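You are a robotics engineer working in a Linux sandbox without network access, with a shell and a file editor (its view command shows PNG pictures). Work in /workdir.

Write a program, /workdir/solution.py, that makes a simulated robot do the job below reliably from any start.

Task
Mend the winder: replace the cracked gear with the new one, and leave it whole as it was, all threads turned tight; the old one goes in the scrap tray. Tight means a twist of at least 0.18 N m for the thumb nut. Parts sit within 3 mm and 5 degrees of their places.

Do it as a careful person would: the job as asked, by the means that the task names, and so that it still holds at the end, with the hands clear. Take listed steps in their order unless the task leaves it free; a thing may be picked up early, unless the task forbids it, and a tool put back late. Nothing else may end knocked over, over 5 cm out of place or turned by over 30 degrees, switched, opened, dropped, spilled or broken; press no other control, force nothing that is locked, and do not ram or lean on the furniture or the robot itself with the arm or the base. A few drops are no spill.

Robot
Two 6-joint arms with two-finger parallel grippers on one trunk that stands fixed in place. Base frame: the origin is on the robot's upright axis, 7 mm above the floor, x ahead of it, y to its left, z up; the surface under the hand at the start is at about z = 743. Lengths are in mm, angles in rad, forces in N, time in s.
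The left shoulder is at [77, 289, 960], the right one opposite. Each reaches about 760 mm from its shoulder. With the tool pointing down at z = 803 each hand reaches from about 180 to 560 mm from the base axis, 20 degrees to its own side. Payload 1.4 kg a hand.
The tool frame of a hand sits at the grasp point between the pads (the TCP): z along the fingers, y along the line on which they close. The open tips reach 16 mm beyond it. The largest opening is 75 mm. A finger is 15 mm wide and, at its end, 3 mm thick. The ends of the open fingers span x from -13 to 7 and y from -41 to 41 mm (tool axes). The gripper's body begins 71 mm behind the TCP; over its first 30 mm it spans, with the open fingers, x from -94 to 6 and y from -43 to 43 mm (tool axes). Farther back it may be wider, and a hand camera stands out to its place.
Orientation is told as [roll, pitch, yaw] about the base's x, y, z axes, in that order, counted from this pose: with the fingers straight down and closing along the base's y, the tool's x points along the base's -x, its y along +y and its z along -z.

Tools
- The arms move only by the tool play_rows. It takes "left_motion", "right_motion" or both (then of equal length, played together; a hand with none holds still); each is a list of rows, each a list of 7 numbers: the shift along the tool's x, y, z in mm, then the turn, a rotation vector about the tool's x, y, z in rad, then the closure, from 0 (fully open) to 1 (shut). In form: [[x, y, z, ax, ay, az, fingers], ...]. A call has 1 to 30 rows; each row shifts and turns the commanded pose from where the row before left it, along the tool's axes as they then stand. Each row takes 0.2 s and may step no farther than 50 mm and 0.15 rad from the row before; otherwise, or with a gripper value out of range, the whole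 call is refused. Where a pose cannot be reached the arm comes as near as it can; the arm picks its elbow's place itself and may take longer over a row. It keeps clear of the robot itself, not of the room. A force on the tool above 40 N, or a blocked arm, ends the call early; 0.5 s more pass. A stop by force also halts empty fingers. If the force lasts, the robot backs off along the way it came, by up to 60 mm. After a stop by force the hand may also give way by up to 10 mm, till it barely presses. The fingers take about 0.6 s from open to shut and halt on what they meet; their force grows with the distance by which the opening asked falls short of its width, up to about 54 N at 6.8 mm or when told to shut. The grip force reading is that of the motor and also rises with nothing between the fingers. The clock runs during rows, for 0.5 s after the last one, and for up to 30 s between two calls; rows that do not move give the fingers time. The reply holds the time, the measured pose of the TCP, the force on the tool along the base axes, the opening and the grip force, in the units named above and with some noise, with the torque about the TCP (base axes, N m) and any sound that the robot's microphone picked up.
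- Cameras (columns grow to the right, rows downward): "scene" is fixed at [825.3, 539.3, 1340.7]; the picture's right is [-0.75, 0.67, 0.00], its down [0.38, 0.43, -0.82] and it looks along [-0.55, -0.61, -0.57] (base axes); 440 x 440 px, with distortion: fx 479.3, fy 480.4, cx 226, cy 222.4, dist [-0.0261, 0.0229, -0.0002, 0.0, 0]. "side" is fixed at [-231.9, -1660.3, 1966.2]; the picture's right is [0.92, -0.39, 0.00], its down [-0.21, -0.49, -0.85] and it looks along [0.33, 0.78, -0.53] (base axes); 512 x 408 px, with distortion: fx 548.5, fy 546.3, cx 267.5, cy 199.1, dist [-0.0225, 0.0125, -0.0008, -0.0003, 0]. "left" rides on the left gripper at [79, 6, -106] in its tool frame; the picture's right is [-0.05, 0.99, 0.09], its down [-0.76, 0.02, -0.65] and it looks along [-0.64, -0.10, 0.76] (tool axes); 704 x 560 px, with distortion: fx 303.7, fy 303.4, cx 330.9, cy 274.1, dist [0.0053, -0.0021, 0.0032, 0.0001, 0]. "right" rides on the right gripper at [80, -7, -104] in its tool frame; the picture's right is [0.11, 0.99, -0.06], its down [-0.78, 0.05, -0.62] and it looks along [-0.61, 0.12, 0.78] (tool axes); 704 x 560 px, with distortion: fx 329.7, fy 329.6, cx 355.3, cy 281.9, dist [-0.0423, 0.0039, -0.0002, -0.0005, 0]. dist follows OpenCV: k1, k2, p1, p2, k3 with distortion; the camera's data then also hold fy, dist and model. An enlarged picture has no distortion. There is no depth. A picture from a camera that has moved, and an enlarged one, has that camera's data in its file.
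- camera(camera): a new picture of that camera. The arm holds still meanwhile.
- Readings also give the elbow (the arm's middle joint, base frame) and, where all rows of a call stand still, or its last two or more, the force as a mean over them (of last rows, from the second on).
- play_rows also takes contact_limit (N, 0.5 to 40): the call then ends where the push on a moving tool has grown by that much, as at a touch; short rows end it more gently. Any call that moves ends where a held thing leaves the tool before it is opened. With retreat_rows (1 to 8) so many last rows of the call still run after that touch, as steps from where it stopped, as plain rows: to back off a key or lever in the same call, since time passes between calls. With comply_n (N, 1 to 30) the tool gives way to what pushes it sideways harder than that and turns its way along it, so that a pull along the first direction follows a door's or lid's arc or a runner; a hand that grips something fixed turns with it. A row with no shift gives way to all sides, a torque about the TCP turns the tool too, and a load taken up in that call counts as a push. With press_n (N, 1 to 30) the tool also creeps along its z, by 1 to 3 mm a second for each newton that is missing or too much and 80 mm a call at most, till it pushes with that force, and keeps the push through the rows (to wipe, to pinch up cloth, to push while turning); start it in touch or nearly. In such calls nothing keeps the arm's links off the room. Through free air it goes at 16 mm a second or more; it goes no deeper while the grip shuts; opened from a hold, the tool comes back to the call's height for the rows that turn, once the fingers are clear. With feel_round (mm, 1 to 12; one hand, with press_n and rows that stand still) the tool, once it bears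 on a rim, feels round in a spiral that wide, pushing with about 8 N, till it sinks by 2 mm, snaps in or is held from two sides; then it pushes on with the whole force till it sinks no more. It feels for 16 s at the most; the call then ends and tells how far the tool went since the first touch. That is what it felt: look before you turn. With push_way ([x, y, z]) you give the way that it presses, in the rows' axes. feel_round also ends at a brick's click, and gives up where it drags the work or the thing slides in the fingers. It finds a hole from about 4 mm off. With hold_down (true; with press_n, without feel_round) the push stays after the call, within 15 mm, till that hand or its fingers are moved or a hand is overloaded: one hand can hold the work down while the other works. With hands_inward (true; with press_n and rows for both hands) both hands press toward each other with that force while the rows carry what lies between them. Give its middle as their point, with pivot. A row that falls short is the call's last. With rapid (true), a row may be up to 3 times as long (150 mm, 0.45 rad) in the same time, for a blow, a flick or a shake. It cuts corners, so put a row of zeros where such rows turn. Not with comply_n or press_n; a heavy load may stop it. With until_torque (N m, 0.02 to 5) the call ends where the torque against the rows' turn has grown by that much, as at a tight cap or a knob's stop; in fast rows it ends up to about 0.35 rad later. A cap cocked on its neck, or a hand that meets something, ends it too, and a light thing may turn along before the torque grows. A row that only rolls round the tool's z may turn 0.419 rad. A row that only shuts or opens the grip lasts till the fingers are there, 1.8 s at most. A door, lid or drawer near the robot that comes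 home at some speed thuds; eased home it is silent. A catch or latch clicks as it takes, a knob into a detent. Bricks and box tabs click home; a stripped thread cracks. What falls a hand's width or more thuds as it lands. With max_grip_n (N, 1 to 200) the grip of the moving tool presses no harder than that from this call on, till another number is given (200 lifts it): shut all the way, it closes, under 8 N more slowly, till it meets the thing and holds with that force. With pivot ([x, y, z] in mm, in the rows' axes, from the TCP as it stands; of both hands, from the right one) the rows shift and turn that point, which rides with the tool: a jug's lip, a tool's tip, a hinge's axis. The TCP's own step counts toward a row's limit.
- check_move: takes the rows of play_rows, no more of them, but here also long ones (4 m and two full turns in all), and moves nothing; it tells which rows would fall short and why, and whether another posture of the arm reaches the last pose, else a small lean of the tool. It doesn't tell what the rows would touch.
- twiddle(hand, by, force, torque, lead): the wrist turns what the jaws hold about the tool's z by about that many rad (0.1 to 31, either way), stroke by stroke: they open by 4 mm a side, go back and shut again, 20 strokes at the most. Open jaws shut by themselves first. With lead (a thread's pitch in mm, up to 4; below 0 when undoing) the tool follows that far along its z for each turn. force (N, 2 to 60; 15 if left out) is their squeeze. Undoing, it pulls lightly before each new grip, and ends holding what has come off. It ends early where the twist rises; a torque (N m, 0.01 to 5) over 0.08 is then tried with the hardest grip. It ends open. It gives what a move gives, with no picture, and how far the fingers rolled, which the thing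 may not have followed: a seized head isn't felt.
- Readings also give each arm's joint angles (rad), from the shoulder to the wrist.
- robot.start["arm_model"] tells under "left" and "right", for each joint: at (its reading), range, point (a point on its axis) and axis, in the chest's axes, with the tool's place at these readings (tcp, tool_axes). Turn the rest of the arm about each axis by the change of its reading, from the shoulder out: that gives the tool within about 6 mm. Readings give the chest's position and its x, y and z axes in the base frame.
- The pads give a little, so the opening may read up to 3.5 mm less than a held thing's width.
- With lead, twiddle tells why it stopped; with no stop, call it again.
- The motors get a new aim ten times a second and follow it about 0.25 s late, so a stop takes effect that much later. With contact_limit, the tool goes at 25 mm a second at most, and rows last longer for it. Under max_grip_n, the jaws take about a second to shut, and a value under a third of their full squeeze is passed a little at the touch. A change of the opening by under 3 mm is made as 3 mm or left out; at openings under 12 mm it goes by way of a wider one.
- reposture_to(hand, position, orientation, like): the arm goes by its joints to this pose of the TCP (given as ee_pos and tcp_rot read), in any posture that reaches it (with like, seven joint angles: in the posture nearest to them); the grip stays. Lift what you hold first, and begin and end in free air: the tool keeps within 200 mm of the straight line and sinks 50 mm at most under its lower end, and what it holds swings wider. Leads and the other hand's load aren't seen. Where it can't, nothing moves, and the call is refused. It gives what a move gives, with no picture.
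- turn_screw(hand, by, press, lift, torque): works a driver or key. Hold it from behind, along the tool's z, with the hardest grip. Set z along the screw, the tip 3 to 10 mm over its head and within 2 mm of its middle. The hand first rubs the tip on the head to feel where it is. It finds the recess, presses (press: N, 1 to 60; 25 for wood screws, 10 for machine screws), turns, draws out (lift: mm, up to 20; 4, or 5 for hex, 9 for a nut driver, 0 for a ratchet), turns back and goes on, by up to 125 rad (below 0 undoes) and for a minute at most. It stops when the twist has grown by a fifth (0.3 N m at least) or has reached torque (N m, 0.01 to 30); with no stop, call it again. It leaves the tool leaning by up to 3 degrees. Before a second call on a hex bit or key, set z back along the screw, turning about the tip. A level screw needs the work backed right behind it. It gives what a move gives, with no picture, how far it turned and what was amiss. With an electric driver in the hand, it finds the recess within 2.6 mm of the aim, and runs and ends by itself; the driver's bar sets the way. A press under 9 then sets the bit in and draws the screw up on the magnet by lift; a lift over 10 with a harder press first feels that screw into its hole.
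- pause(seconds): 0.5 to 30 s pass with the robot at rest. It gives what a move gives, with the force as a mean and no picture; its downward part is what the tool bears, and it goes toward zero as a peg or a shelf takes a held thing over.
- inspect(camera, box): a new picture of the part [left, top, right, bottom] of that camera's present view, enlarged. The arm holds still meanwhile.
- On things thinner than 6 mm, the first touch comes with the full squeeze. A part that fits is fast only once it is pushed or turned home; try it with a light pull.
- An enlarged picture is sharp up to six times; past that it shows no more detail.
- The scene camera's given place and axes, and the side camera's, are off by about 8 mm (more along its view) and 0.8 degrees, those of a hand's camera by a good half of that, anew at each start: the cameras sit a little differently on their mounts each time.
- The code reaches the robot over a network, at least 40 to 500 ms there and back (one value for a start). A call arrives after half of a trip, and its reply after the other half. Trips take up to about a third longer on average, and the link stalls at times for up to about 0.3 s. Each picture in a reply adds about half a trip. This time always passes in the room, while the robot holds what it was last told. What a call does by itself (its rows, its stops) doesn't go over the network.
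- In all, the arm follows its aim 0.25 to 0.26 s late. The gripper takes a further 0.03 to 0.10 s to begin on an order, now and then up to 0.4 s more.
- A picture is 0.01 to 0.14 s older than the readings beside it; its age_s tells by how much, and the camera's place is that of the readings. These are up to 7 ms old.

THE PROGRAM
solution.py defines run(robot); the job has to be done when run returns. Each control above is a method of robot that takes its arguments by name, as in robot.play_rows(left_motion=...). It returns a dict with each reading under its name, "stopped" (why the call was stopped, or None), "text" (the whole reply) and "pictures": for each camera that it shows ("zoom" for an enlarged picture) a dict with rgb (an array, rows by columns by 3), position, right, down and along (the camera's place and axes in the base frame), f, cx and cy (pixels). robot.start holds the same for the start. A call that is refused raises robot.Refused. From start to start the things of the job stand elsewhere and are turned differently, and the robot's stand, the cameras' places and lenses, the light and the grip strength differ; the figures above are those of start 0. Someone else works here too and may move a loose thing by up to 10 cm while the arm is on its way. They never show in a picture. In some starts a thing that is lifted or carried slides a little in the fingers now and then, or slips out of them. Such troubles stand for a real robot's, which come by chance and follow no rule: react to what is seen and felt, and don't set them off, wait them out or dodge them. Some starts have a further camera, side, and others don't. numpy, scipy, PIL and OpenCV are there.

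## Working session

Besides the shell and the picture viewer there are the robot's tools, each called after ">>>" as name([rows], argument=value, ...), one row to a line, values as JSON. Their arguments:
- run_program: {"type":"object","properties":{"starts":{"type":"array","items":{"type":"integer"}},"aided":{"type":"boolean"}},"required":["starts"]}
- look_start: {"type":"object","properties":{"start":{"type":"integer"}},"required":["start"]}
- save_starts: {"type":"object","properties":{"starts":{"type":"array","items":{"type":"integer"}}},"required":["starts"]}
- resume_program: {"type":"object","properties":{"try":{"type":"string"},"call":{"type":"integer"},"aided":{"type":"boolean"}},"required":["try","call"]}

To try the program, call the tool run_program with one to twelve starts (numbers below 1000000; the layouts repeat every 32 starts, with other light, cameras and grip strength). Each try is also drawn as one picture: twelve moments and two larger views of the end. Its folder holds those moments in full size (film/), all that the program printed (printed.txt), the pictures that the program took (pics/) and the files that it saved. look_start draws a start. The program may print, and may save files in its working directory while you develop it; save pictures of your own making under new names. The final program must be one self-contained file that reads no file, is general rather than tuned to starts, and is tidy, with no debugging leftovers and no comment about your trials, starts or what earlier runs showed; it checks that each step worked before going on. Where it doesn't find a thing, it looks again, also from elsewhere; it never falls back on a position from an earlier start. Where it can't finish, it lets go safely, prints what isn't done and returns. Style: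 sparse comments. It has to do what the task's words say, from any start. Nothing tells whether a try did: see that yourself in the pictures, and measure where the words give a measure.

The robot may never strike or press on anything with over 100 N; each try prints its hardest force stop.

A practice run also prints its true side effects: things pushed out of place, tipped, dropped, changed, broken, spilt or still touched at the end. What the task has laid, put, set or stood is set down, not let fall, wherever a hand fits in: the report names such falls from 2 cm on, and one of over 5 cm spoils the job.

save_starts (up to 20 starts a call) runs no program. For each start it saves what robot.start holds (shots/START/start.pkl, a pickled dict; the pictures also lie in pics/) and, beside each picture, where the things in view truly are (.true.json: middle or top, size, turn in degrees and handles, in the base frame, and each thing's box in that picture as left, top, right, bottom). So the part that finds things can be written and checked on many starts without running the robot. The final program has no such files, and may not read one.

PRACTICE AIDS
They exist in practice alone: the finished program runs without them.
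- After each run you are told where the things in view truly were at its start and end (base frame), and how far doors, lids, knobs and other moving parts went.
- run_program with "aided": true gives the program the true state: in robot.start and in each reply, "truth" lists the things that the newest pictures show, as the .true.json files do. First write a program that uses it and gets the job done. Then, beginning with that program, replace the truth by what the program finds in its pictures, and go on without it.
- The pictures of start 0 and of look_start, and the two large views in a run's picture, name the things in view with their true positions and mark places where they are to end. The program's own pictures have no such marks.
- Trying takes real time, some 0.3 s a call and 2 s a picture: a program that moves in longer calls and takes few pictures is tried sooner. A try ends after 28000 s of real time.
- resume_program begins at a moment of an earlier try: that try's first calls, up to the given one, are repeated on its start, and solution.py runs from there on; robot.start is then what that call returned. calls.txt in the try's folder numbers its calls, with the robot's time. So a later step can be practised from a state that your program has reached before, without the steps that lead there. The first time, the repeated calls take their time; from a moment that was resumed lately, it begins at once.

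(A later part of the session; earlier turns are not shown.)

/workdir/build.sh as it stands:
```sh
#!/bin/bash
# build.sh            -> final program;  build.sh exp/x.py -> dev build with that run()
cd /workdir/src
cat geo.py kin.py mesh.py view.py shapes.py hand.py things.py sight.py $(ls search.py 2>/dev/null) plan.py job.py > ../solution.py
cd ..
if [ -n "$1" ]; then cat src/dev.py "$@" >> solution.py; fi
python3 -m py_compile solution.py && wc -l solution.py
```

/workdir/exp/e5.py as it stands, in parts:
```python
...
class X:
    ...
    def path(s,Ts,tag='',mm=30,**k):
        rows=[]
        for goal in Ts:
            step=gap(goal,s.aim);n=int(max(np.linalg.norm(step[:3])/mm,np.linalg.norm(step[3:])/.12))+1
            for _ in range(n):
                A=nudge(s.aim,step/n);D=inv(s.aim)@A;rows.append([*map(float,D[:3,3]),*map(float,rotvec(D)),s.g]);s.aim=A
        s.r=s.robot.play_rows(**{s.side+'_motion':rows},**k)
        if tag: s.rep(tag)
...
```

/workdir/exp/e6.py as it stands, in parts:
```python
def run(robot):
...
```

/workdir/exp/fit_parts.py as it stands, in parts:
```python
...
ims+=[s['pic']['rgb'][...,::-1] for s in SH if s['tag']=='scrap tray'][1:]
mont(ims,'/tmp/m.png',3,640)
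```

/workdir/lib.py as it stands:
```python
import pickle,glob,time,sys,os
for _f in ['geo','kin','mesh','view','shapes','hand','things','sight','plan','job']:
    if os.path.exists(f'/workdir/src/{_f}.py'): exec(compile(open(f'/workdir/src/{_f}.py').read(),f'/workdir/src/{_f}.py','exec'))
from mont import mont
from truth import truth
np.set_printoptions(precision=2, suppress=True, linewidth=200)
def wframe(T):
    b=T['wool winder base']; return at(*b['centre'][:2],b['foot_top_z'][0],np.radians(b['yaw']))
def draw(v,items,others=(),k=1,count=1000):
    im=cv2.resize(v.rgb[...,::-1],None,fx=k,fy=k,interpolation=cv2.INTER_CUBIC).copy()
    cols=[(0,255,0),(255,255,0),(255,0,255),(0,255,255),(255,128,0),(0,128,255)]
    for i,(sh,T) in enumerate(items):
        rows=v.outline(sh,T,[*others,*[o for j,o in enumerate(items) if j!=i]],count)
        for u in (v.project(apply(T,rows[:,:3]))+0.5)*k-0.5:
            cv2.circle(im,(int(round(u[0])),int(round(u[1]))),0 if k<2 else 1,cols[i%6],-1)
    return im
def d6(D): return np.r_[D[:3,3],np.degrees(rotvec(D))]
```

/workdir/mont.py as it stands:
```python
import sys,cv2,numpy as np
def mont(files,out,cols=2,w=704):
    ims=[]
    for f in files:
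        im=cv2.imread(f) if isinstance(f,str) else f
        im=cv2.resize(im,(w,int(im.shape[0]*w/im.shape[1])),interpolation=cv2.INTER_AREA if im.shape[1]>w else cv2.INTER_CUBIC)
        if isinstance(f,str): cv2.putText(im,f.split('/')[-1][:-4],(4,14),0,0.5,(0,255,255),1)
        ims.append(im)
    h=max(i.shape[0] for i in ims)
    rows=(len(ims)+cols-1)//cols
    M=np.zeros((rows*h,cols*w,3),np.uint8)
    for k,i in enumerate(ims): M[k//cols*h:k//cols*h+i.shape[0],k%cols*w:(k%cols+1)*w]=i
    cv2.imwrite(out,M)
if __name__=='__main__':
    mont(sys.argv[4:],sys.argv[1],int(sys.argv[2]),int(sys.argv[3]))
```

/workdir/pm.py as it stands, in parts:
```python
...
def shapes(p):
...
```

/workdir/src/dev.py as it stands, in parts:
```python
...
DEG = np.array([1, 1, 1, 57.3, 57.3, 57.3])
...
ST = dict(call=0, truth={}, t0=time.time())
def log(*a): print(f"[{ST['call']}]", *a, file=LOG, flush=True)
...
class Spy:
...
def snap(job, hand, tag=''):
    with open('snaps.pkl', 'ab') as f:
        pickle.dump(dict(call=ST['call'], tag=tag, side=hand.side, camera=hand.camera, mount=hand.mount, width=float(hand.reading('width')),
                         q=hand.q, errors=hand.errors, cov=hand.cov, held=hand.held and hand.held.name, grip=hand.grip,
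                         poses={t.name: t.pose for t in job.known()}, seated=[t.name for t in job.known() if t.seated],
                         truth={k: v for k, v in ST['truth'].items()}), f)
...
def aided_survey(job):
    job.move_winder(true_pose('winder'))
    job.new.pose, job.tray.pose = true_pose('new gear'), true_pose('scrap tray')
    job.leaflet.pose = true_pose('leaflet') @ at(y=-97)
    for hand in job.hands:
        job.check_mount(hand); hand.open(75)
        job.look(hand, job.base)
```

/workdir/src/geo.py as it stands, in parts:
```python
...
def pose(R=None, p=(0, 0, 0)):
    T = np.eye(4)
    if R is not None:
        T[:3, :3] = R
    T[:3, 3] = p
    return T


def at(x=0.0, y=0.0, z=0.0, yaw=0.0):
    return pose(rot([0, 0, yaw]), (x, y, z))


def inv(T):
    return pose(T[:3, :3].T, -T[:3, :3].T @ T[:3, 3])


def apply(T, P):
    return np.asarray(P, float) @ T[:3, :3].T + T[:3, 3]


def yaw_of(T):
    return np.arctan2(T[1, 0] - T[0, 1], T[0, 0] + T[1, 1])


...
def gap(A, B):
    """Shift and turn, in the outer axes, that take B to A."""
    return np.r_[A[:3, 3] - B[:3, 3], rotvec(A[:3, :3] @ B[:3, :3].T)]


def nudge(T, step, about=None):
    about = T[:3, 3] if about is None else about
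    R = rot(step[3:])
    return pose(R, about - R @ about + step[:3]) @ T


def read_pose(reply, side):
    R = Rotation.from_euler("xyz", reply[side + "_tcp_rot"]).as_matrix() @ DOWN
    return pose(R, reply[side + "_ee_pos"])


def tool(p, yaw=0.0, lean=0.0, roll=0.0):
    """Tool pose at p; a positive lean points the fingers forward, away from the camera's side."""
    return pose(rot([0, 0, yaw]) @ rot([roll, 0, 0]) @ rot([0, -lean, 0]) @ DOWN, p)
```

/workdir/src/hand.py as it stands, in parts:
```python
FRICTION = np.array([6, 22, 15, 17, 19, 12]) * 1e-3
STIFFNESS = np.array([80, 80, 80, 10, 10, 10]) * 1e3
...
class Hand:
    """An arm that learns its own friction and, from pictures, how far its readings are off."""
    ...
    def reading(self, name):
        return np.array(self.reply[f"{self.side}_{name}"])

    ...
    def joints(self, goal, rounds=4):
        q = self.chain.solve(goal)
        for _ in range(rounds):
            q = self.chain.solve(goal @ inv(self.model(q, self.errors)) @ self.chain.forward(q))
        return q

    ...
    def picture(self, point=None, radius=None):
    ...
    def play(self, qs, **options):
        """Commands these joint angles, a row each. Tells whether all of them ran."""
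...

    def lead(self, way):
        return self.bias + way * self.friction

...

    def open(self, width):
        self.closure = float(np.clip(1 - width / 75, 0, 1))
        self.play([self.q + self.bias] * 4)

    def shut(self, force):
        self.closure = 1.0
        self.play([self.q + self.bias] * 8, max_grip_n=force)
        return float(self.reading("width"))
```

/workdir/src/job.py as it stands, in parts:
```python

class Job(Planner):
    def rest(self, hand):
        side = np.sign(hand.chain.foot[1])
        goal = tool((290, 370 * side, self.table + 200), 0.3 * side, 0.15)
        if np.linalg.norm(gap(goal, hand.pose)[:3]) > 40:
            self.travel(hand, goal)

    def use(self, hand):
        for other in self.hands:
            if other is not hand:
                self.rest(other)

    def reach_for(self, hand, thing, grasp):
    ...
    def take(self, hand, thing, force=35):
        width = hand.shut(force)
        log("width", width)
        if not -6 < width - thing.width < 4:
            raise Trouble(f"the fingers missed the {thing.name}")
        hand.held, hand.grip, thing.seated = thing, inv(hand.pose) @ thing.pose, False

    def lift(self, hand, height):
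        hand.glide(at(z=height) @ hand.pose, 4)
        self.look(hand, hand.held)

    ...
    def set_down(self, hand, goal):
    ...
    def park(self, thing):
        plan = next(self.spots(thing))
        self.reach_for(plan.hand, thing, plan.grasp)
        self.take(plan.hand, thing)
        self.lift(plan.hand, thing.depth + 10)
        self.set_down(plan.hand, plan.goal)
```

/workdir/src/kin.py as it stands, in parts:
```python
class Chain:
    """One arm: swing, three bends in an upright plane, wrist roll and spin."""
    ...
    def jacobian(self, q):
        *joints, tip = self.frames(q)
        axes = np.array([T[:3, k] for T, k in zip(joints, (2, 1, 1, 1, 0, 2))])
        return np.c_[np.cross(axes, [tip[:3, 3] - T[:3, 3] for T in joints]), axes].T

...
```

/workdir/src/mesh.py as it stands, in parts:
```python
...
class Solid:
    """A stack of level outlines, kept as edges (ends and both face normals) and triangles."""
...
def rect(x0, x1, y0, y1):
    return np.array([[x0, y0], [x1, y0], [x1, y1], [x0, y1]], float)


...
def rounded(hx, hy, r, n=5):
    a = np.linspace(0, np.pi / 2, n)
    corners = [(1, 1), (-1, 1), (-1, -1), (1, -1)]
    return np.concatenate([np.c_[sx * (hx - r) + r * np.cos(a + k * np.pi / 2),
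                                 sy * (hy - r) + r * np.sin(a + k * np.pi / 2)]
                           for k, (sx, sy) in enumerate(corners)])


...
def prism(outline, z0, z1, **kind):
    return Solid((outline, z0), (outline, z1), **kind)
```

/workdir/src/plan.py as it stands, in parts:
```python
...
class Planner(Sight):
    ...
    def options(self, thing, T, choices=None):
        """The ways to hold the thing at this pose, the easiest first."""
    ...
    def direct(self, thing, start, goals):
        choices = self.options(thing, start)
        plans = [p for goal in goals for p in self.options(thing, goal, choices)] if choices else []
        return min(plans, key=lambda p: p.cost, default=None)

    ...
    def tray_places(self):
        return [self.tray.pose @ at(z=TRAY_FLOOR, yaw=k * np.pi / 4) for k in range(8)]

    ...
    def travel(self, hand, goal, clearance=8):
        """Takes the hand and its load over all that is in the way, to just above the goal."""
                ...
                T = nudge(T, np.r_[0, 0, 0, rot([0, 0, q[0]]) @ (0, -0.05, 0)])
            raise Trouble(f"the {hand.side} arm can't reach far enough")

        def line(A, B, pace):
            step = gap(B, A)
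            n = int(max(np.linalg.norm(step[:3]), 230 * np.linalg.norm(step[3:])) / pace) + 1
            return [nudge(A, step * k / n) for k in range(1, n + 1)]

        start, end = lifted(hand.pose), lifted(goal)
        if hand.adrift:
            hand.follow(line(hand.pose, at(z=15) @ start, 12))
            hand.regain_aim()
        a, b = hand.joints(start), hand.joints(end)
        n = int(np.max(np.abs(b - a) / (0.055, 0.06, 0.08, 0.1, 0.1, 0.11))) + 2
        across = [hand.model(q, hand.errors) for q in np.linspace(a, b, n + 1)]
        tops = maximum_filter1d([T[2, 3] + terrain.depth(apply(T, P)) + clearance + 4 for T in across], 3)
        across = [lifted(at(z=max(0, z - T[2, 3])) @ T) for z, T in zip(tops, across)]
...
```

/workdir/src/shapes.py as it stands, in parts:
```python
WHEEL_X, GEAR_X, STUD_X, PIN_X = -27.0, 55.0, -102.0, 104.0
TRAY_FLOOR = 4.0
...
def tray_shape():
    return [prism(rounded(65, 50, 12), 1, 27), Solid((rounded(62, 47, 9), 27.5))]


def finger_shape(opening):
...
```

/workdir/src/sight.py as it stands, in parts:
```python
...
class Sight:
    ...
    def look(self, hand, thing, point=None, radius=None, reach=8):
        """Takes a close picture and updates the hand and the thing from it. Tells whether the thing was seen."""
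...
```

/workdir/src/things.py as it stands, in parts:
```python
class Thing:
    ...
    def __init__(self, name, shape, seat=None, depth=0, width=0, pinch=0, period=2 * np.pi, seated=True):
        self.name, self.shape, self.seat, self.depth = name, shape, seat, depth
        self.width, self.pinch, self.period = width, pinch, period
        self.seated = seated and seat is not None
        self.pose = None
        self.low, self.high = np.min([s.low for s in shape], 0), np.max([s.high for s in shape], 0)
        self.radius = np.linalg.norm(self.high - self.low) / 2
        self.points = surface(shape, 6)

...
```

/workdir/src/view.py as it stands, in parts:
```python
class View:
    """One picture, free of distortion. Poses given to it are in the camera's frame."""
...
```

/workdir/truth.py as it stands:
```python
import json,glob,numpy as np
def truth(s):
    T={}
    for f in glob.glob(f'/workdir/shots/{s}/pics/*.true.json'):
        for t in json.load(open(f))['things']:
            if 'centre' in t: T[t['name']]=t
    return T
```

```bash
cd /workdir && cat $(ls -d runs/* | tail -1)/log.txt
```

```text
[4] LOOK left winder True W 0.72 [ 1.4  8.5 -5.9  1.9 -0.3  0.4]  [425. -14. 743.] yaw -75.0 tilt 0.0 TRUE [425.0, -14.0] 743.0 yaw -75.0 tilt 0
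[8] LOOK right winder True W 0.71 [-4.1  6.1  1.9  1.1  0.   1.6]  [425. -14. 743.] yaw -75.0 tilt 0.0 TRUE [425.0, -14.0] 743.0 yaw -75.0 tilt 0
[11] LOOK right cone True W 0.71 [-0.1 -2.7 -1.1 -0.2  0.3 -0. ] M 0.64 [-0.1  0.2 -0.2 -0.1  0.2  0.2] [439.2 -67.1 785. ] yaw -74.9 tilt 0.0 TRUE [439.0, -67.0] 785.0 yaw -75.0 tilt 0
[12]   settle right [-0.4  0.6 -2.8 -0.1  0.2  0.1] fr [ 6. 24. 15. 18. 20. 12.] b [ 0.  2. -0. -1.  1.  0.] F [2.1 1.3 1.3]
[13] LOOK right cone True W 0.70 [ 0.5 -0.2 -0.1 -0.1  0.2  0.1] M 0.70 [ 0.   0.1 -0.1 -0.   0.  -0.2] [439.2 -67.1 785. ] yaw -75.0 tilt 0.0 TRUE [439.0, -67.0] 785.0 yaw -75.0 tilt 0
[13] reach miss [-0.77  0.76 -2.51  0.09  0.21  0.11]
[14]   settle right [ 0.2  0.6 -0.8  0.   0.1  0. ] fr [ 7. 26. 14. 18. 20. 12.] b [ 1.  4. -1. -1.  1.  0.] F [-0.7  0.2  0.2]
[15] LOOK right cone True W 0.71 [-0.1  0.4  0.2 -0.   0.1  0.1] M 0.71 [ 0.   0.1 -0.1 -0.   0.  -0.1] [439.2 -67.1 785. ] yaw -74.9 tilt 0.0 TRUE [439.0, -67.0] 785.0 yaw -75.0 tilt 0
[15] reach miss [ 0.21  0.35 -0.33  0.14  0.14 -0.  ]
[16] width 38.2
[18] LOOK right cone True W 0.69 [-0.2  0.5 -0.5 -0.1  0.1  0.1] M 0.67 [ 0.   0.2  0.6  0.4  0.2 -0.6] [437.1 -68.6 795.5] yaw -75.5 tilt 1.0 TRUE [437.0, -68.0] 795.0 yaw -75.0 tilt 1
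[20] LOOK right cone True  M 0.68 [ 0.1  0.1 -0.1 -0.   0.  -0. ] [ 415.1 -219.2  748.2] yaw -90.4 tilt 0.9 TRUE [413.0, -218.0] 748.0 yaw -90.0 tilt 1
[21]   settle right [ 1.8  0.1 -3.2  0.1 -0.2  0.1] fr [ 7. 26. 14. 18. 20. 12.] b [ 1.  4. -1. -1.  1.  0.] F [-1.2 -0.2  4. ]
[21] set down miss [ 1.77  0.12 -3.21  0.14 -0.19  0.05]
[25] LOOK right cone True  M 0.68 [-0.1 -0.7  0.  -0.2  0.2  0. ] [ 415.4 -218.9  742.4] yaw -90.0 tilt 0.3 TRUE [414.0, -218.0] 743.0 yaw -90.0 tilt 0
[28] LOOK left crank True W 0.70 [ 1.1  2.8 -0.5  0.5  0.2 -0.2] M 0.66 [ 0.1 -0.1 -0.1  0.1 -0.1  0. ] [418.   12.1 785. ] yaw -74.9 tilt 0.0 TRUE [418.0, 12.0] 785.0 yaw -75.0 tilt 0
[29]   settle left [ 0.5  0.4 -1.7 -0.   0.2  0.2] fr [ 7. 24. 14. 17. 18. 13.] b [ 1.  2. -1.  0. -1.  1.] F [ 0.1 -0.3  0.1]
[30] LOOK left crank True W 0.68 [ 0.3  0.2 -0.   0.1  0.1  0. ] M 0.70 [-0.  -0.1  0.   0.1 -0.  -0. ] [418.   12.1 785. ] yaw -74.8 tilt 0.0 TRUE [418.0, 12.0] 785.0 yaw -75.0 tilt 0
[30] reach miss [-0.14 -0.11 -1.48 -0.12  0.14  0.38]
[31]   settle left [-0.7  0.8 -0.3 -0.1 -0.1  0.2] fr [ 7. 22. 18. 20. 18. 14.] b [ 1. -0.  3. -3. -1.  2.] F [-0.3 -1.2  0.6]
[32] LOOK left crank True W 0.67 [ 0.1 -0.3 -0.3  0.   0.  -0.1] M 0.68 [-0.  -0.   0.1  0.1  0.  -0. ] [418.   12.1 785. ] yaw -74.8 tilt 0.0 TRUE [418.0, 12.0] 785.0 yaw -75.0 tilt 0
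[32] reach miss [-1.05  0.65 -0.1  -0.1  -0.12  0.15]
[33] width 29.2
[35] LOOK left crank True W 0.68 [-0.1  0.4 -0.7  0.1  0.1 -0. ] M 0.70 [-0.4 -0.4  0.1  0.4  0.1 -0.2] [415.8  13.6 795.4] yaw -75.0 tilt 1.4 TRUE [416.0, 14.0] 794.0 yaw -76.0 tilt 1
[37] LOOK left crank True  M 0.65 [ 0.1 -0.  -0.1 -0.1 -0.   0.1] [334.2 153.4 747.5] yaw -74.7 tilt 1.0 TRUE [336.0, 155.0] 747.0 yaw -75.0 tilt 1
[38]   settle left [ 4.1 -1.  -3.5 -0.3 -0.4  0.3] fr [ 7. 22. 18. 20. 18. 14.] b [ 1. -0.  3. -3. -1.  2.] F [-4.3 -0.2  6.5]
[38] set down miss [ 4.09 -0.99 -3.45 -0.31 -0.4   0.33]
[42] LOOK left crank True  M 0.62 [ 0.5  0.4  0.3  0.3 -0.1  0. ] [336.  150.8 742.9] yaw -75.3 tilt 0.3 TRUE [338.0, 152.0] 743.0 yaw -76.0 tilt 0
[44] LOOK left thumb nut True W 0.69 [ 1.   2.2  0.6 -0.1  0.2  0.2] M 0.55 [-0.  -0.6 -0.6  0.2  0.1 -1.5] [398.6  84.5 784. ] yaw -75.0 tilt 0.0 TRUE [399.0, 85.0] 784.0 yaw -75.0 tilt 0
[45]   settle left [ 0.2 -0.4  0.6  0.1  0.1  0. ] fr [ 7. 22. 16. 18. 19. 14.] b [ 1.  0.  1. -1. -0.  2.] F [-0.5  0.2  0.1]
[46] LOOK left thumb nut True W 0.66 [-0.5 -1.2 -0.1 -0.2  0.  -0.3] M 0.53 [-0.1  0.7  0.3  0.5  0.1  2.3] [398.6  84.5 784. ] yaw -75.0 tilt 0.0 TRUE [399.0, 85.0] 784.0 yaw -75.0 tilt 0
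[46] reach miss [0.41 0.9  0.87 0.13 0.14 0.26]
[47] w 27.0 [-0.52 -0.88 -0.68 -0.18 -0.15 -0.33]
[48] stroke [ 0.14  0.12 -0.02 -0.04  0.01 -1.12] [ 1.6 -0.2  1.8] [ 0.02 -0.25 -0.12] 27.0
[49] stroke [ 0.25 -0.32 -0.17 -0.27  0.05 -0.86] [ 0.9 -0.9  1.1] [ 0.12 -0.25 -0.14] 27.0
[50] stroke [ 0.27 -0.09 -0.01 -0.15  0.22 -0.9 ] [-0.1 -0.4  1.2] [ 0.1  -0.36 -0.06] 27.0
[51] stroke [-1.16  0.6   0.19 -0.24  0.53 -0.92] [-2.3  1.2  1.7] [ 0.14  0.09 -0.09] 27.0
[53] back [ 0.04 -0.93 -0.31 -0.04 -0.19  0.6 ]
[54] LOOK left thumb nut True W 0.64 [ 0.  -0.3  0.1 -0.1  0.1 -0.2] M 0.52 [ 0.3  0.4  0.4  0.3 -0.3  8.3] [398.6  84.5 784. ] yaw -75.0 tilt 0.0 TRUE [399.0, 85.0] 784.0 yaw 15.0 tilt 0
[55] w 27.0 [-0.05 -1.5  -0.23 -0.12 -0.15  0.48]
[56] stroke [-0.88  0.37  0.06 -0.24  0.34 -0.86] [-0.8  1.   0.9] [ 0.22  0.15 -0.12] 27.0
[58] back [-0.23 -0.16 -0.76  0.02 -0.03  0.69]
[59] LOOK left thumb nut True W 0.65 [ 0.1 -0.1  0.  -0.1  0.1 -0.1] M 0.53 [-0.   0.8  1.   0.5  0.3  3.9] [398.6  84.5 784. ] yaw -75.0 tilt 0.0 TRUE [399.0, 85.0] 785.0 yaw 106.0 tilt 0
[60] w 27.0 [-0.14 -0.34 -0.76 -0.04 -0.01  0.63]
[61] stroke [-0.65  0.08  0.48 -0.19  0.11 -0.95] [-0.2  0.4  2.7] [ 0.12  0.05 -0.1 ] 27.0
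[63] back [-0.47 -0.55 -1.07 -0.08 -0.14  0.53]
[64] LOOK left thumb nut True W 0.65 [ 0.  -0.2 -0.  -0.1  0.  -0.1] M 0.52 [-0.1  0.6  1.2  0.6  0.3 -0.3] [398.6  84.5 784. ] yaw -75.0 tilt 0.0 TRUE [399.0, 85.0] 785.0 yaw -163.0 tilt 0
[65] w 27.0 [-0.27 -0.87 -1.08  0.02 -0.26  0.53]
[66] stroke [-0.67  0.16  0.7  -0.31  0.53 -0.89] [-1.6  2.3  0.8] [ 0.17  0.12 -0.1 ] 27.0
[68] back [-0.36 -0.59  0.11 -0.15 -0.16  0.81]
[69] LOOK left thumb nut True W 0.64 [ 0.1 -0.1  0.2 -0.   0.1 -0.1] M 0.51 [0.1 0.5 1.4 0.7 0.1 2.4] [398.6  84.5 784. ] yaw -75.0 tilt 0.0 TRUE [399.0, 85.0] 785.0 yaw -74.0 tilt 0
[70] w 27.0 [-0.19 -0.8   0.41 -0.18 -0.16  0.77]
[71] stroke [-0.55  0.56  0.25 -0.24 -0.02 -0.7 ] [0.1 0.8 2.5] [ 0.14  0.13 -0.14] 27.0
[73] back [-0.53 -1.2   0.34 -0.15 -0.15  0.74]
[74] LOOK left thumb nut True W 0.66 [ 0.2 -0.1  0.2 -0.   0.  -0.1] M 0.55 [ 0.3  0.2  1.6  0.4 -0.2  9.1] [398.6  84.5 784. ] yaw -75.0 tilt 0.0 TRUE [399.0, 85.0] 786.0 yaw 17.0 tilt 0
[75] w 27.0 [ 0.01 -1.43  0.61 -0.02 -0.3   0.7 ]
[76] stroke [-0.55  0.52 -0.03 -0.28  0.04 -0.76] [-0.3 -0.1  1.3] [ 0.14  0.2  -0.08] 27.0
[78] back [-0.72 -0.21 -0.03 -0.15 -0.14  0.62]
[79] LOOK left thumb nut True W 0.65 [ 0.1 -0.2 -0.  -0.   0.  -0.1] M 0.55 [-0.1  1.2  2.6  0.5  0.1  6.7] [398.6  84.5 784. ] yaw -75.0 tilt 0.0 TRUE [399.0, 85.0] 786.0 yaw 107.0 tilt 0
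[79] time 190.3765892982483 11.986991287
```

View /workdir/runs/008_start0/film.png

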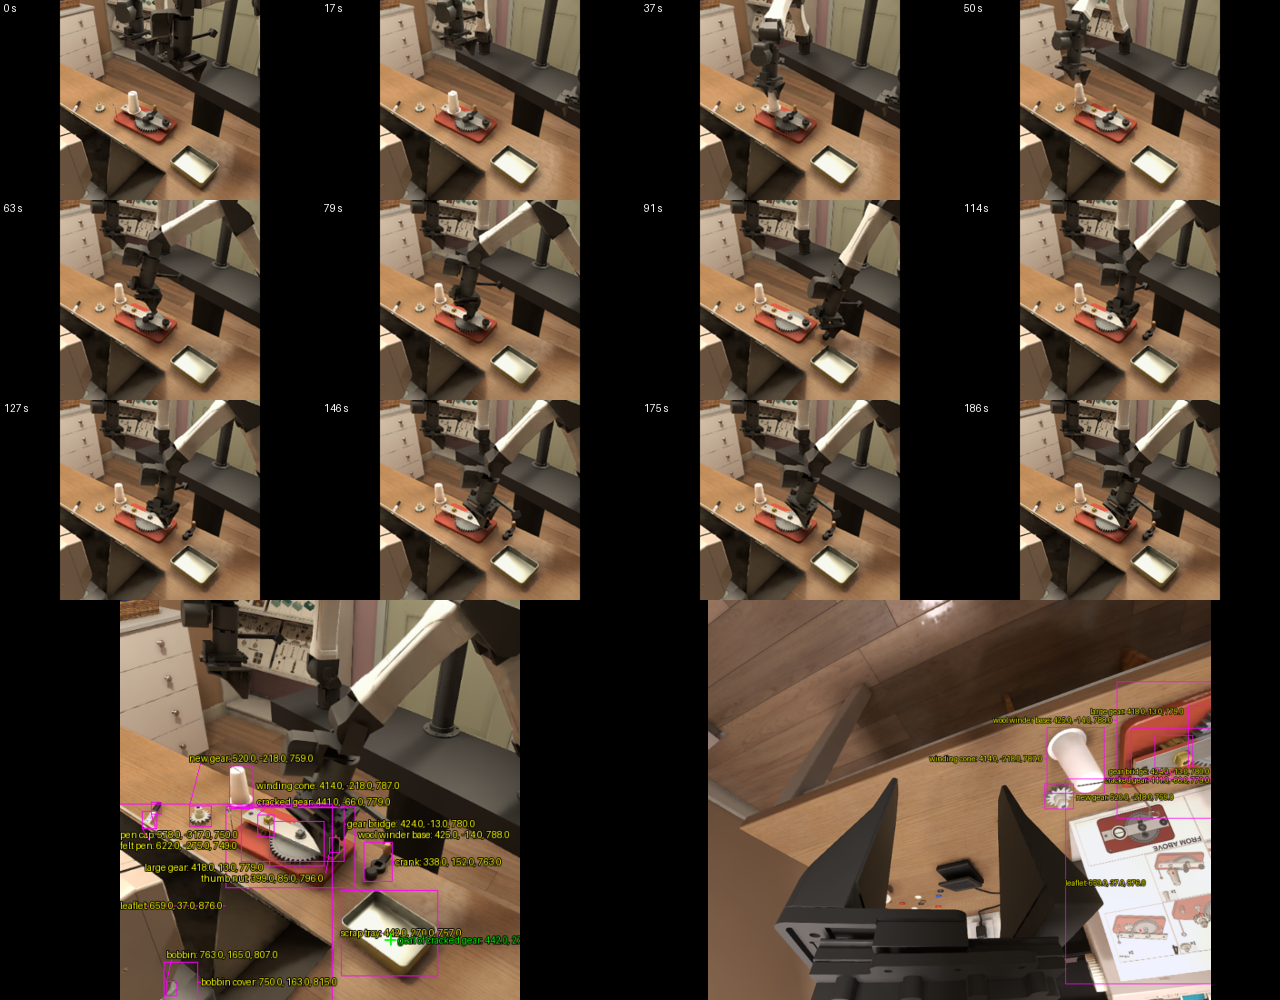

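```bash
cd /workdir && cat >> lib.py <<'EOF'
import json
from PIL import Image
def rundir(n,st=None):
    return sorted(glob.glob(f'/workdir/runs/{int(n):03d}_*' if st is None else f'/workdir/runs/{int(n):03d}_start{st}'))[0]
def snaps(d):
    out=[]
    with open(d+'/snaps.pkl','rb') as f:
        while True:
            try: out.append(pickle.load(f))
            except EOFError: return out
def loadpic(d,call):
    f=glob.glob(f'{d}/pics/{call:03d}_*.png')[0];p=json.load(open(f[:-3]+'json'));p['rgb']=np.array(Image.open(f).convert('RGB'));return p
class _R: pass
def bench(st=0,cls=None):
    r=_R();r.start=pickle.load(open(f'/workdir/shots/{st}/start.pkl','rb'));return (cls or Job)(r)
def restore(B,s):
    h=B.hands[s['side']=='right']
    for o in B.hands: o.held=None
    h.mount,h.q,h.errors,h.cov,h.grip=s['mount'],s['q'],s['errors'].copy(),s['cov'].copy(),s['grip'];h.reply={h.side+'_width':s['width']}
    for t in B.things:
        t.pose=s['poses'].get(t.name);t.seated=t.name in s['seated']
        if t.name==s['held']: h.held=t
    return h
def overlay(d,s,B,k=1):
    v=View(loadpic(d,s['call']));eye=inv(s['camera'])
    items=[(t.shape,eye@s['poses'][t.name]) for t in B.things if t.name in s['poses'] and any(x.drawn for x in t.shape)]+[(finger_shape(s['width']),inv(s['mount']))]
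    im=draw(v,items,k=k,count=250);cv2.putText(im,f"{s['call']} {s['tag']}",(5,20),0,.7,(0,255,255),2);return im
EOF
cat > show.py <<'EOF'
# show.py run[:start] cols width [raw] calls...  -> /tmp/m.png
from lib import *
a=sys.argv[1:];d=rundir(*a[0].split(':'));raw='raw' in a;calls=[int(x) for x in a[3:] if x!='raw'];B=bench()
S={s['call']:s for s in snaps(d)} if not raw or not calls else {}
def plain(c):
    im=loadpic(d,c)['rgb'][...,::-1].copy();cv2.putText(im,str(c),(5,20),0,.7,(0,255,255),2);return im
mont([plain(c) if raw or c not in S else overlay(d,S[c],B) for c in calls or S],'/tmp/m.png',int(a[1]),int(a[2]))
EOF
./py show.py 8 3 600 15 18 32 35 46 79
```

```text
Traceback (most recent call last):
  File "/workdir/show.py", line 7, in <module>
    mont([plain(c) if raw or c not in S else overlay(d,S[c],B) for c in calls or S],'/tmp/m.png',int(a[1]),int(a[2]))
                                             ~~~~~~~^^^^^^^^^^
  File "/workdir/lib.py", line 42, in overlay
    v=View(loadpic(d,s['call']));eye=inv(s['camera'])
           ~~~~~~~^^^^^^^^^^^^^
  File "/workdir/lib.py", line 29, in loadpic
    f=glob.glob(f'{d}/pics/{call:03d}_*.png')[0];p=json.load(open(f[:-3]+'json'));p['rgb']=np.array(Image.open(f).convert('RGB'));return p
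      ~~~~~~~~~~~~~~~~~~~~~~~~~~~~~~~~~~~~~~~^^^
IndexError: list index out of range
```

View /tmp/m.png

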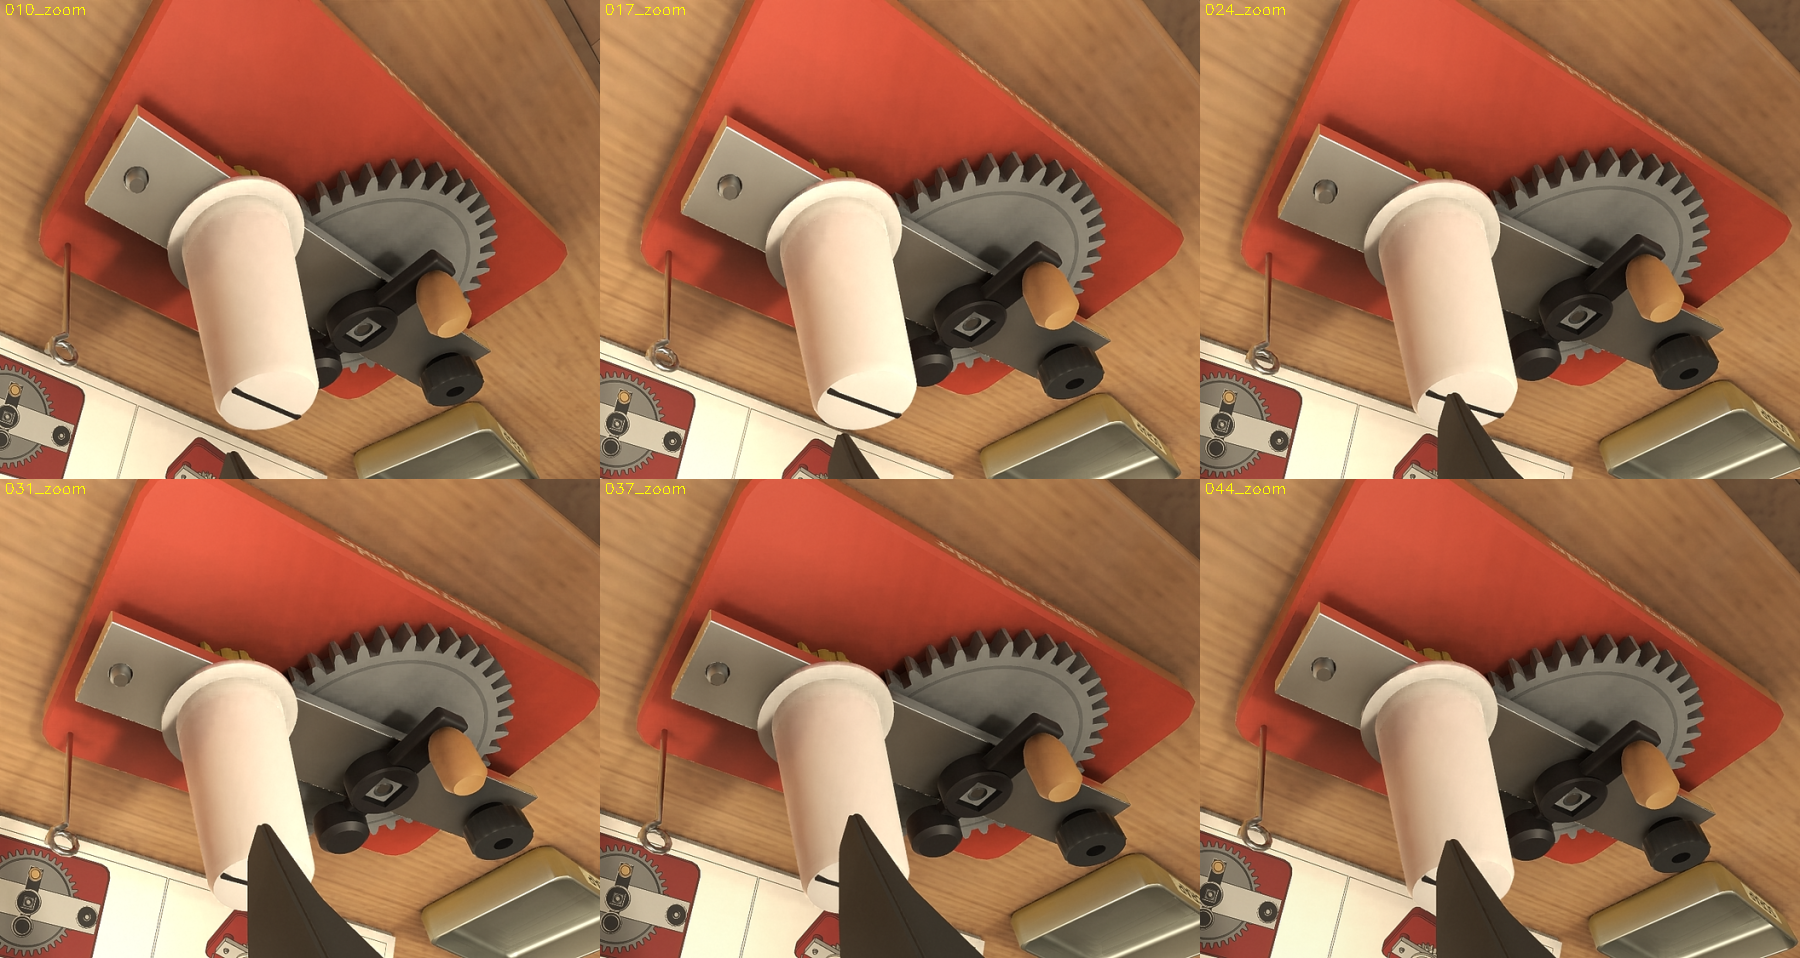

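```bash
cd /workdir && ls runs/008_start0/pics | tr '\n' ' '; sed -n 1,20p runs/008_start0/calls.txt | tr '\n' ';'; ./py -c "
from lib import *
print([s['call'] for s in snaps(rundir(8))])"
```

```text
000_left.json 000_left.png 000_right.json 000_right.png 000_scene.json 000_scene.png 000_side.json 000_side.png 002_zoom.json 002_zoom.png 004_zoom.json 004_zoom.png 007_zoom.json 007_zoom.png 009_zoom.json 009_zoom.png 013_zoom.json 013_zoom.png 016_zoom.json 016_zoom.png 019_zoom.json 019_zoom.png 023_zoom.json 023_zoom.png 025_zoom.json 025_zoom.png 032_zoom.json 032_zoom.png 037_zoom.json 037_zoom.png 040_zoom.json 040_zoom.png 043_zoom.json 043_zoom.png 047_zoom.json 047_zoom.png 050_zoom.json 050_zoom.png 056_zoom.json 056_zoom.png 059_zoom.json 059_zoom.png 061_zoom.json 061_zoom.png 071_zoom.json 071_zoom.png 078_zoom.json 078_zoom.png 085_zoom.json 085_zoom.png 091_zoom.json 091_zoom.png 097_zoom.json 097_zoom.png 104_zoom.json 104_zoom.png 1 1.9 s play_rows;2 2.1 s inspect;3 3.9 s play_rows;4 4.1 s inspect;5 6.0 s play_rows;6 6.2 s inspect;7 8.2 s play_rows;8 8.4 s inspect;9 17.3 s play_rows;10 21.0 s play_rows;11 21.1 s inspect;12 26.3 s play_rows;13 26.5 s inspect;14 31.7 s play_rows;15 31.8 s inspect;16 34.4 s play_rows;17 36.9 s play_rows;18 37.0 s inspect;19 41.1 s play_rows;20 41.2 s inspect;[4, 8, 11, 13, 15, 18, 20, 25, 28, 30, 32, 35, 37, 42, 44, 46, 54, 59, 64, 69, 74, 79]
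```

```bash
cd /workdir && ./py - <<'EOF'
s=open('lib.py').read()
s=s.replace("""    f=glob.glob(f'{d}/pics/{call:03d}_*.png')[0];""","""    C=[int(l.split()[0]) for l in open(d+'/calls.txt') if l.split()[-1] in('inspect','camera')]
    F=sorted([f for f in glob.glob(d+'/pics/*.png') if not os.path.basename(f).startswith('000')],key=lambda f:int(os.path.basename(f).split('_')[0]))
    f=F[C.index(call)-len(C)];""")
open('lib.py','w').write(s)
EOF
./py show.py 8 3 600 15 18 32 35 46 79
```

```text
(no output)
```

View /tmp/m.png

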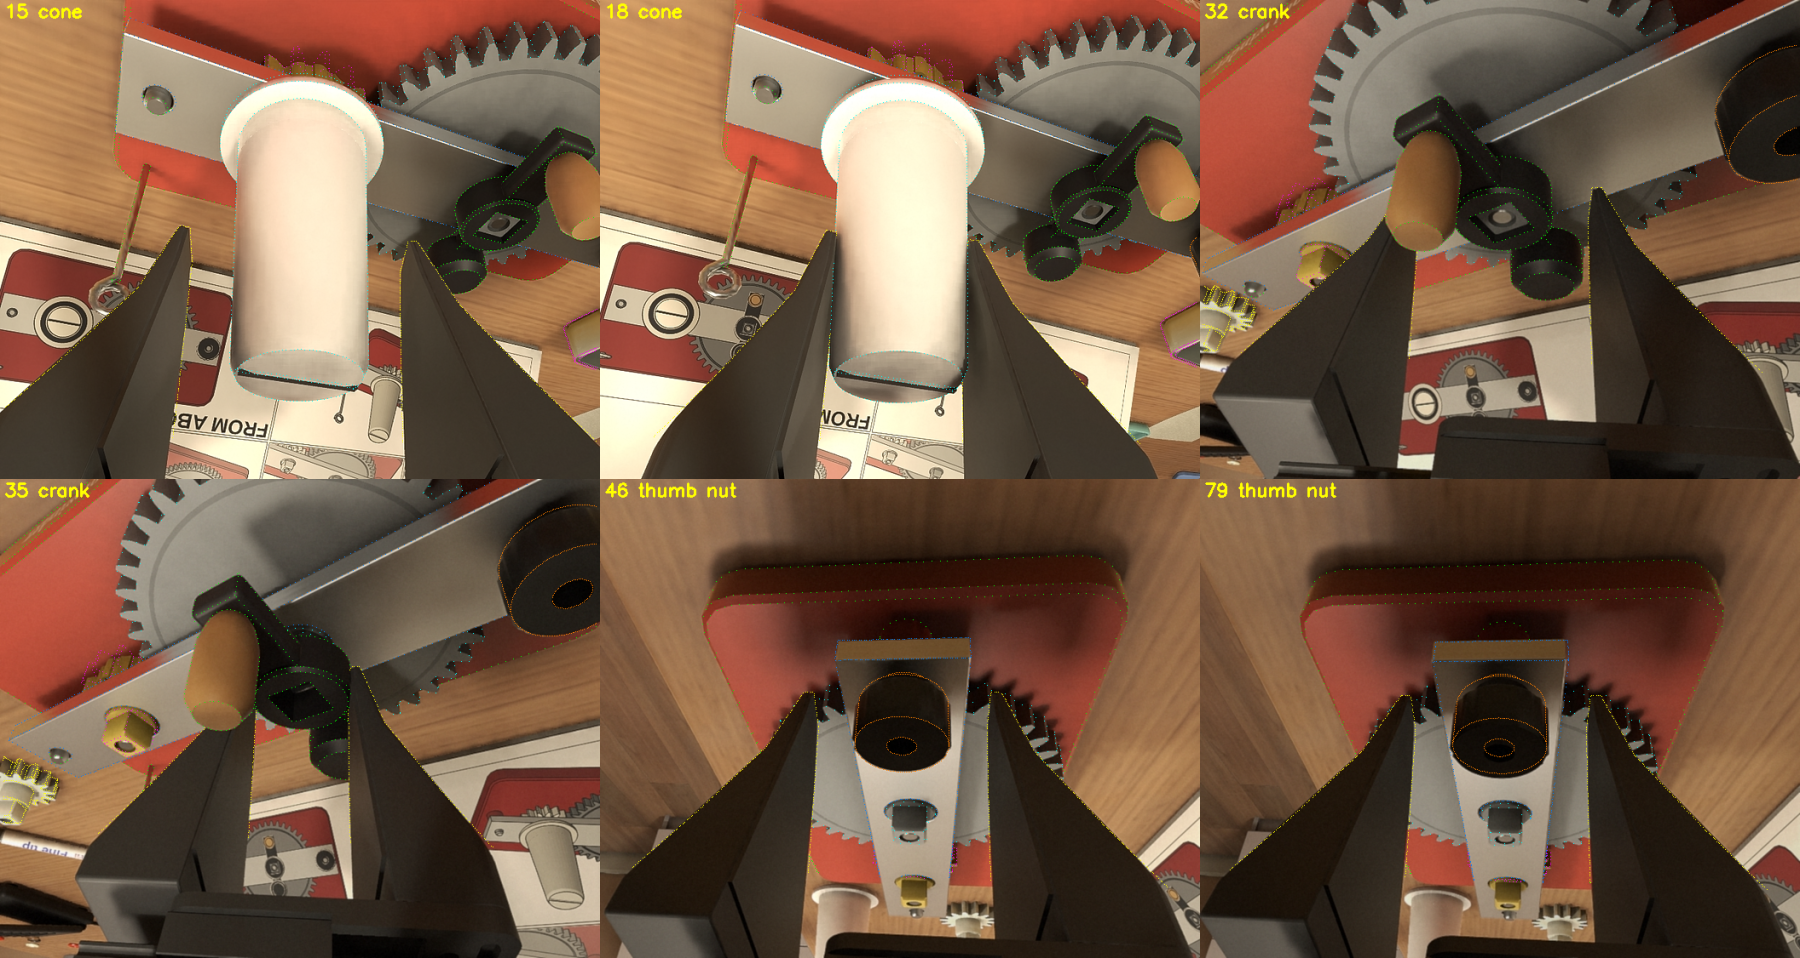

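```bash
cd /workdir && ./py - <<'EOF'
s=open('src/hand.py').read()
a=s.index('    def lead(');b=s.index('    def open(')
s=s[:a]+'''    def lead(self, way, pull=0.0):
        """How far the command has to lead the joints for them to move that way, pulling up with this force."""
        pull += self.held.weight if self.held else 0
        return self.bias + way * self.friction + self.chain.jacobian(self.q)[2] * pull / STIFFNESS

    def relax(self):
        return self.play([self.q + self.bias])

    def arrive(self, rows, q, way, learn):
        """Plays the rows, then eases off. In free air, what is missing corrects the friction's figures."""
        done = self.play(rows + [rows[-1]] * 2 + [q + self.lead(0)] * 2)
        log("   arrive", self.held and self.held.name, way.round(1), ((q - self.q) * 1e3).round(), self.reading("ft_force"))
        if done and learn:
            short = np.clip(q - self.q, -0.012, 0.012) * (np.abs(way) == 1)
            self.bias = self.bias + 0.35 * short
            self.friction = np.clip(self.friction + 0.35 * way * short, 0.3 * FRICTION, 2.5 * FRICTION)
        return done

    def follow(self, poses, learn=False, pull=0.0):
        """Moves through the poses, each joint's command leading by what its friction holds it back."""
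        qs = np.array([self.q] + [self.joints(T) for T in poses])
        k = np.arange(len(poses))
        ways = np.clip((qs[np.minimum(k + 2, len(poses))] - qs[np.maximum(k - 1, 0)]) / 0.006, -1, 1)
        return self.arrive(list(qs[1:] + self.lead(ways, pull)), qs[-1], ways[-1], learn)

    def glide(self, goal, pace=5.0, **how):
        return self.follow(line(self.pose, goal, pace), **how)

    def settle(self, goal, rise, learn=True):
        """Comes down on the goal from above, each joint from a known side. Returns what is missing."""
        q, top = self.joints(goal), self.joints(at(z=rise) @ goal)
        way = np.where(q - self.joints(at(z=8) @ goal) < -0.002, -1, 1)
        slack = way * np.maximum(0, 0.014 - way * (q - top))
        n = int(rise / 5) + 2
        rows = [self.q + (top - self.q) * k + self.lead(np.clip((top - self.q) / 0.006, -1, 1)) for k in (0.5, 1)]
        rows += [top - slack + self.lead(-way)] * 2 + [top - slack + self.lead(way)]
        rows += [self.joints(at(z=rise * k / n) @ goal) + self.lead(way) for k in range(n, -1, -1)]
        self.arrive(rows, q, way, learn)
        return gap(goal, self.pose)

'''+s[b:]
open('src/hand.py','w').write(s)
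s=open('src/plan.py').read()
a=s.index('        def line(');b=s.index('        start, end =')
s=s[:a]+s[b:]
open('src/plan.py','w').write(s)
s=open('src/geo.py').read()
s=s.replace('def read_pose','''def line(A, B, pace):
    step = gap(B, A)
    n = int(max(np.linalg.norm(step[:3]), 230 * np.linalg.norm(step[3:])) / pace) + 1
    return [nudge(A, step * k / n) for k in range(1, n + 1)]


def read_pose''')
open('src/geo.py','w').write(s)
s=open('src/things.py').read()
s=s.replace("        self.pose = None\n","        self.pose, self.weight = None, 0.0\n")
open('src/things.py','w').write(s)
s=open('src/job.py').read()
s=s.replace('''        hand.glide(at(z=height) @ hand.pose, 4)
''','''        goal = at(z=height) @ hand.pose
        for pull in (0, 4, 10, 18, 26):
            hand.glide(goal, 4, pull=pull)
            log("lift", pull, gap(goal, hand.pose) * DEG)
            if gap(goal, hand.pose)[2] < 12:
                break
''').replace("thing.depth + 10)","thing.depth + 16)")
s+='''
    def turn_nut(self, hand, angle, pull=0.0):
        start, axis = hand.pose, self.nut.pose[:3, 3]
        step = np.array([0, 0, PITCH / (2 * np.pi), 0, 0, 1])
        hand.follow([nudge(start, a * step, axis) for a in np.linspace(0, angle, int(abs(angle) / 0.11) + 2)[1:]], pull=pull)
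        return gap(hand.pose, start)

    def regrip_nut(self, hand, grasp, start, end):
        hand.open(52)
        hand.follow([self.nut.pose @ at(yaw=a) @ grasp for a in np.linspace(start, end, int(abs(end - start) / 0.12) + 2)[1:]])
'''
s=s.replace("class Job","PITCH = 1.25\n\n\nclass Job")
open('src/job.py','w').write(s)
EOF
cat >> src/dev.py <<'EOF'
def checkpoint(job, tag):
    st = dict(call=ST['call'], truth=ST['truth'], extra={k: v for k, v in job.__dict__.items() if isinstance(v, (np.ndarray, float, int))},
              hands=[{k: (v.name if k == 'held' and v else v) for k, v in h.__dict__.items() if k not in ('robot', 'reply', 'chain', 'lens')} for h in job.hands],
              chains=[h.chain.__dict__ for h in job.hands], lens=[{k: v for k, v in h.lens.items() if k != 'rgb'} for h in job.hands],
              things={t.name: (t.pose, t.seated) for t in job.things})
    pickle.dump(st, open(f"ck_{ST['call']}.pkl", 'wb')); log('CHECKPOINT', tag, round(time.time() - ST['t0']))
def resume(robot):
    import base64, zlib
    st = pickle.loads(zlib.decompress(base64.b64decode(STATE))); ST['call'], ST['truth'] = st['call'], st['truth']
    def init(self, robot, side):
        i = side == 'right'; self.__dict__.update(st['hands'][i]); self.robot, self.reply = robot, robot.start
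        self.chain = Chain.__new__(Chain); self.chain.__dict__.update(st['chains'][i]); self.lens = dict(st['lens'][i], rgb=np.zeros((560, 704, 3)))
    Hand.__init__ = init
    job = Job(Spy(robot)); job.__dict__.update(st['extra'])
    rep = job.robot.pause(seconds=0.5)
    for t in job.things:
        t.pose, t.seated = st['things'][t.name]
        for h in job.hands:
            h.reply = rep
            if h.held == t.name: h.held = t
    return job
def tour(job, hand, thing, point, radius, poses):
    job.use(hand)
    for T in poses:
        job.travel(hand, T); job.look(hand, thing, point); 
        hand.picture(point, radius); snap(job, hand, 'close ' + thing.name)
EOF
cat > ck.py <<'EOF'
# ck.py run[:start] call -> /tmp/state.py
from lib import *
import base64,zlib
open('/tmp/state.py','w').write('STATE=%r\n'%base64.b64encode(zlib.compress(open(rundir(*sys.argv[1].split(':'))+f'/ck_{sys.argv[2]}.pkl','rb').read())))
EOF
cat > exp/e7.py <<'EOF'
def run(robot):
    job = Job(Spy(robot)); aided_survey(job)
    job.park(job.cone); job.park(job.crank); checkpoint(job, 'crank off')
    nut = job.nut
    plan = job.options(nut, nut.pose)[0]; hand = plan.hand
    job.reach_for(hand, nut, at(yaw=-0.8) @ plan.grasp)
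    for k in range(45):
        hand.shut(30)
        d = job.turn_nut(hand, 1.6)
        A = hand.pose; hand.glide(at(z=12) @ A, 4); up = gap(hand.pose, A)
        log('stroke', k, d * DEG, 'up', up * DEG, hand.reading('width'))
        if up[2] > 4: break
        nut.pose = at(z=PITCH * 1.6 / 6.283) @ nut.pose
        job.regrip_nut(hand, plan.grasp, .8, -.8)
        if k % 4 == 3: job.look(hand, nut)
    hand.held, hand.grip, nut.seated = nut, inv(A) @ nut.pose, False
    job.lift(hand, 15); checkpoint(job, 'nut off')
    hand.picture(apply(job.base.pose, (STUD_X, 0, 55)), 30); snap(job, hand, 'close stud')
    job.set_down(hand, job.base.pose @ at(-160, -20, 0, -0.6))
    W = job.base.pose; y = yaw_of(W) + np.pi / 2
    tour(job, hand, job.base, apply(W, (STUD_X, 0, 45)), 25, [tool(apply(W, (-102, 20, 90)), y - .5, .55)])
    checkpoint(job, 'nut parked')
    job.park(job.bridge); checkpoint(job, 'bridge parked')
    plan = job.direct(job.old, job.old.pose, job.tray_places())
    job.reach_for(plan.hand, job.old, plan.grasp)
    plan.hand.picture(job.old.middle, 30); snap(job, plan.hand, 'close old')
    job.take(plan.hand, job.old); job.lift(plan.hand, 48)
    job.set_down(plan.hand, plan.goal); checkpoint(job, 'scrapped')
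    job.look(plan.hand, job.tray)
    tour(job, job.hands[1], job.base, apply(W, (75, 0, 35)), 40, [tool(apply(W, (70, 20, 90)), y + .2, .55), tool(apply(W, (70, 0, 100)), y + .9, .2)])
    checkpoint(job, 'end')
EOF
./py - <<'EOF'
s=open('/workdir/src/shapes.py').read()
s=s.replace("    return [prism(rounded(65, 50, 12), 1, 27), Solid((rounded(62, 47, 9), 27.5))]",
"""    walls = [rect(-63, -61, -44, 44), rect(61, 63, -44, 44), rect(-59, 59, -48, -46), rect(-59, 59, 46, 48)]
    return [Solid((rounded(65, 50, 12), 27)), Solid((rounded(62, 47, 9), 27.5)),
            prism(rounded(62, 47, 9), 0, TRAY_FLOOR - 1, drawn=False), *[prism(w, 0, 26, drawn=False) for w in walls]]""")
open('/workdir/src/shapes.py','w').write(s)
EOF
./build.sh exp/e7.py
```

```text
1127 solution.py
```

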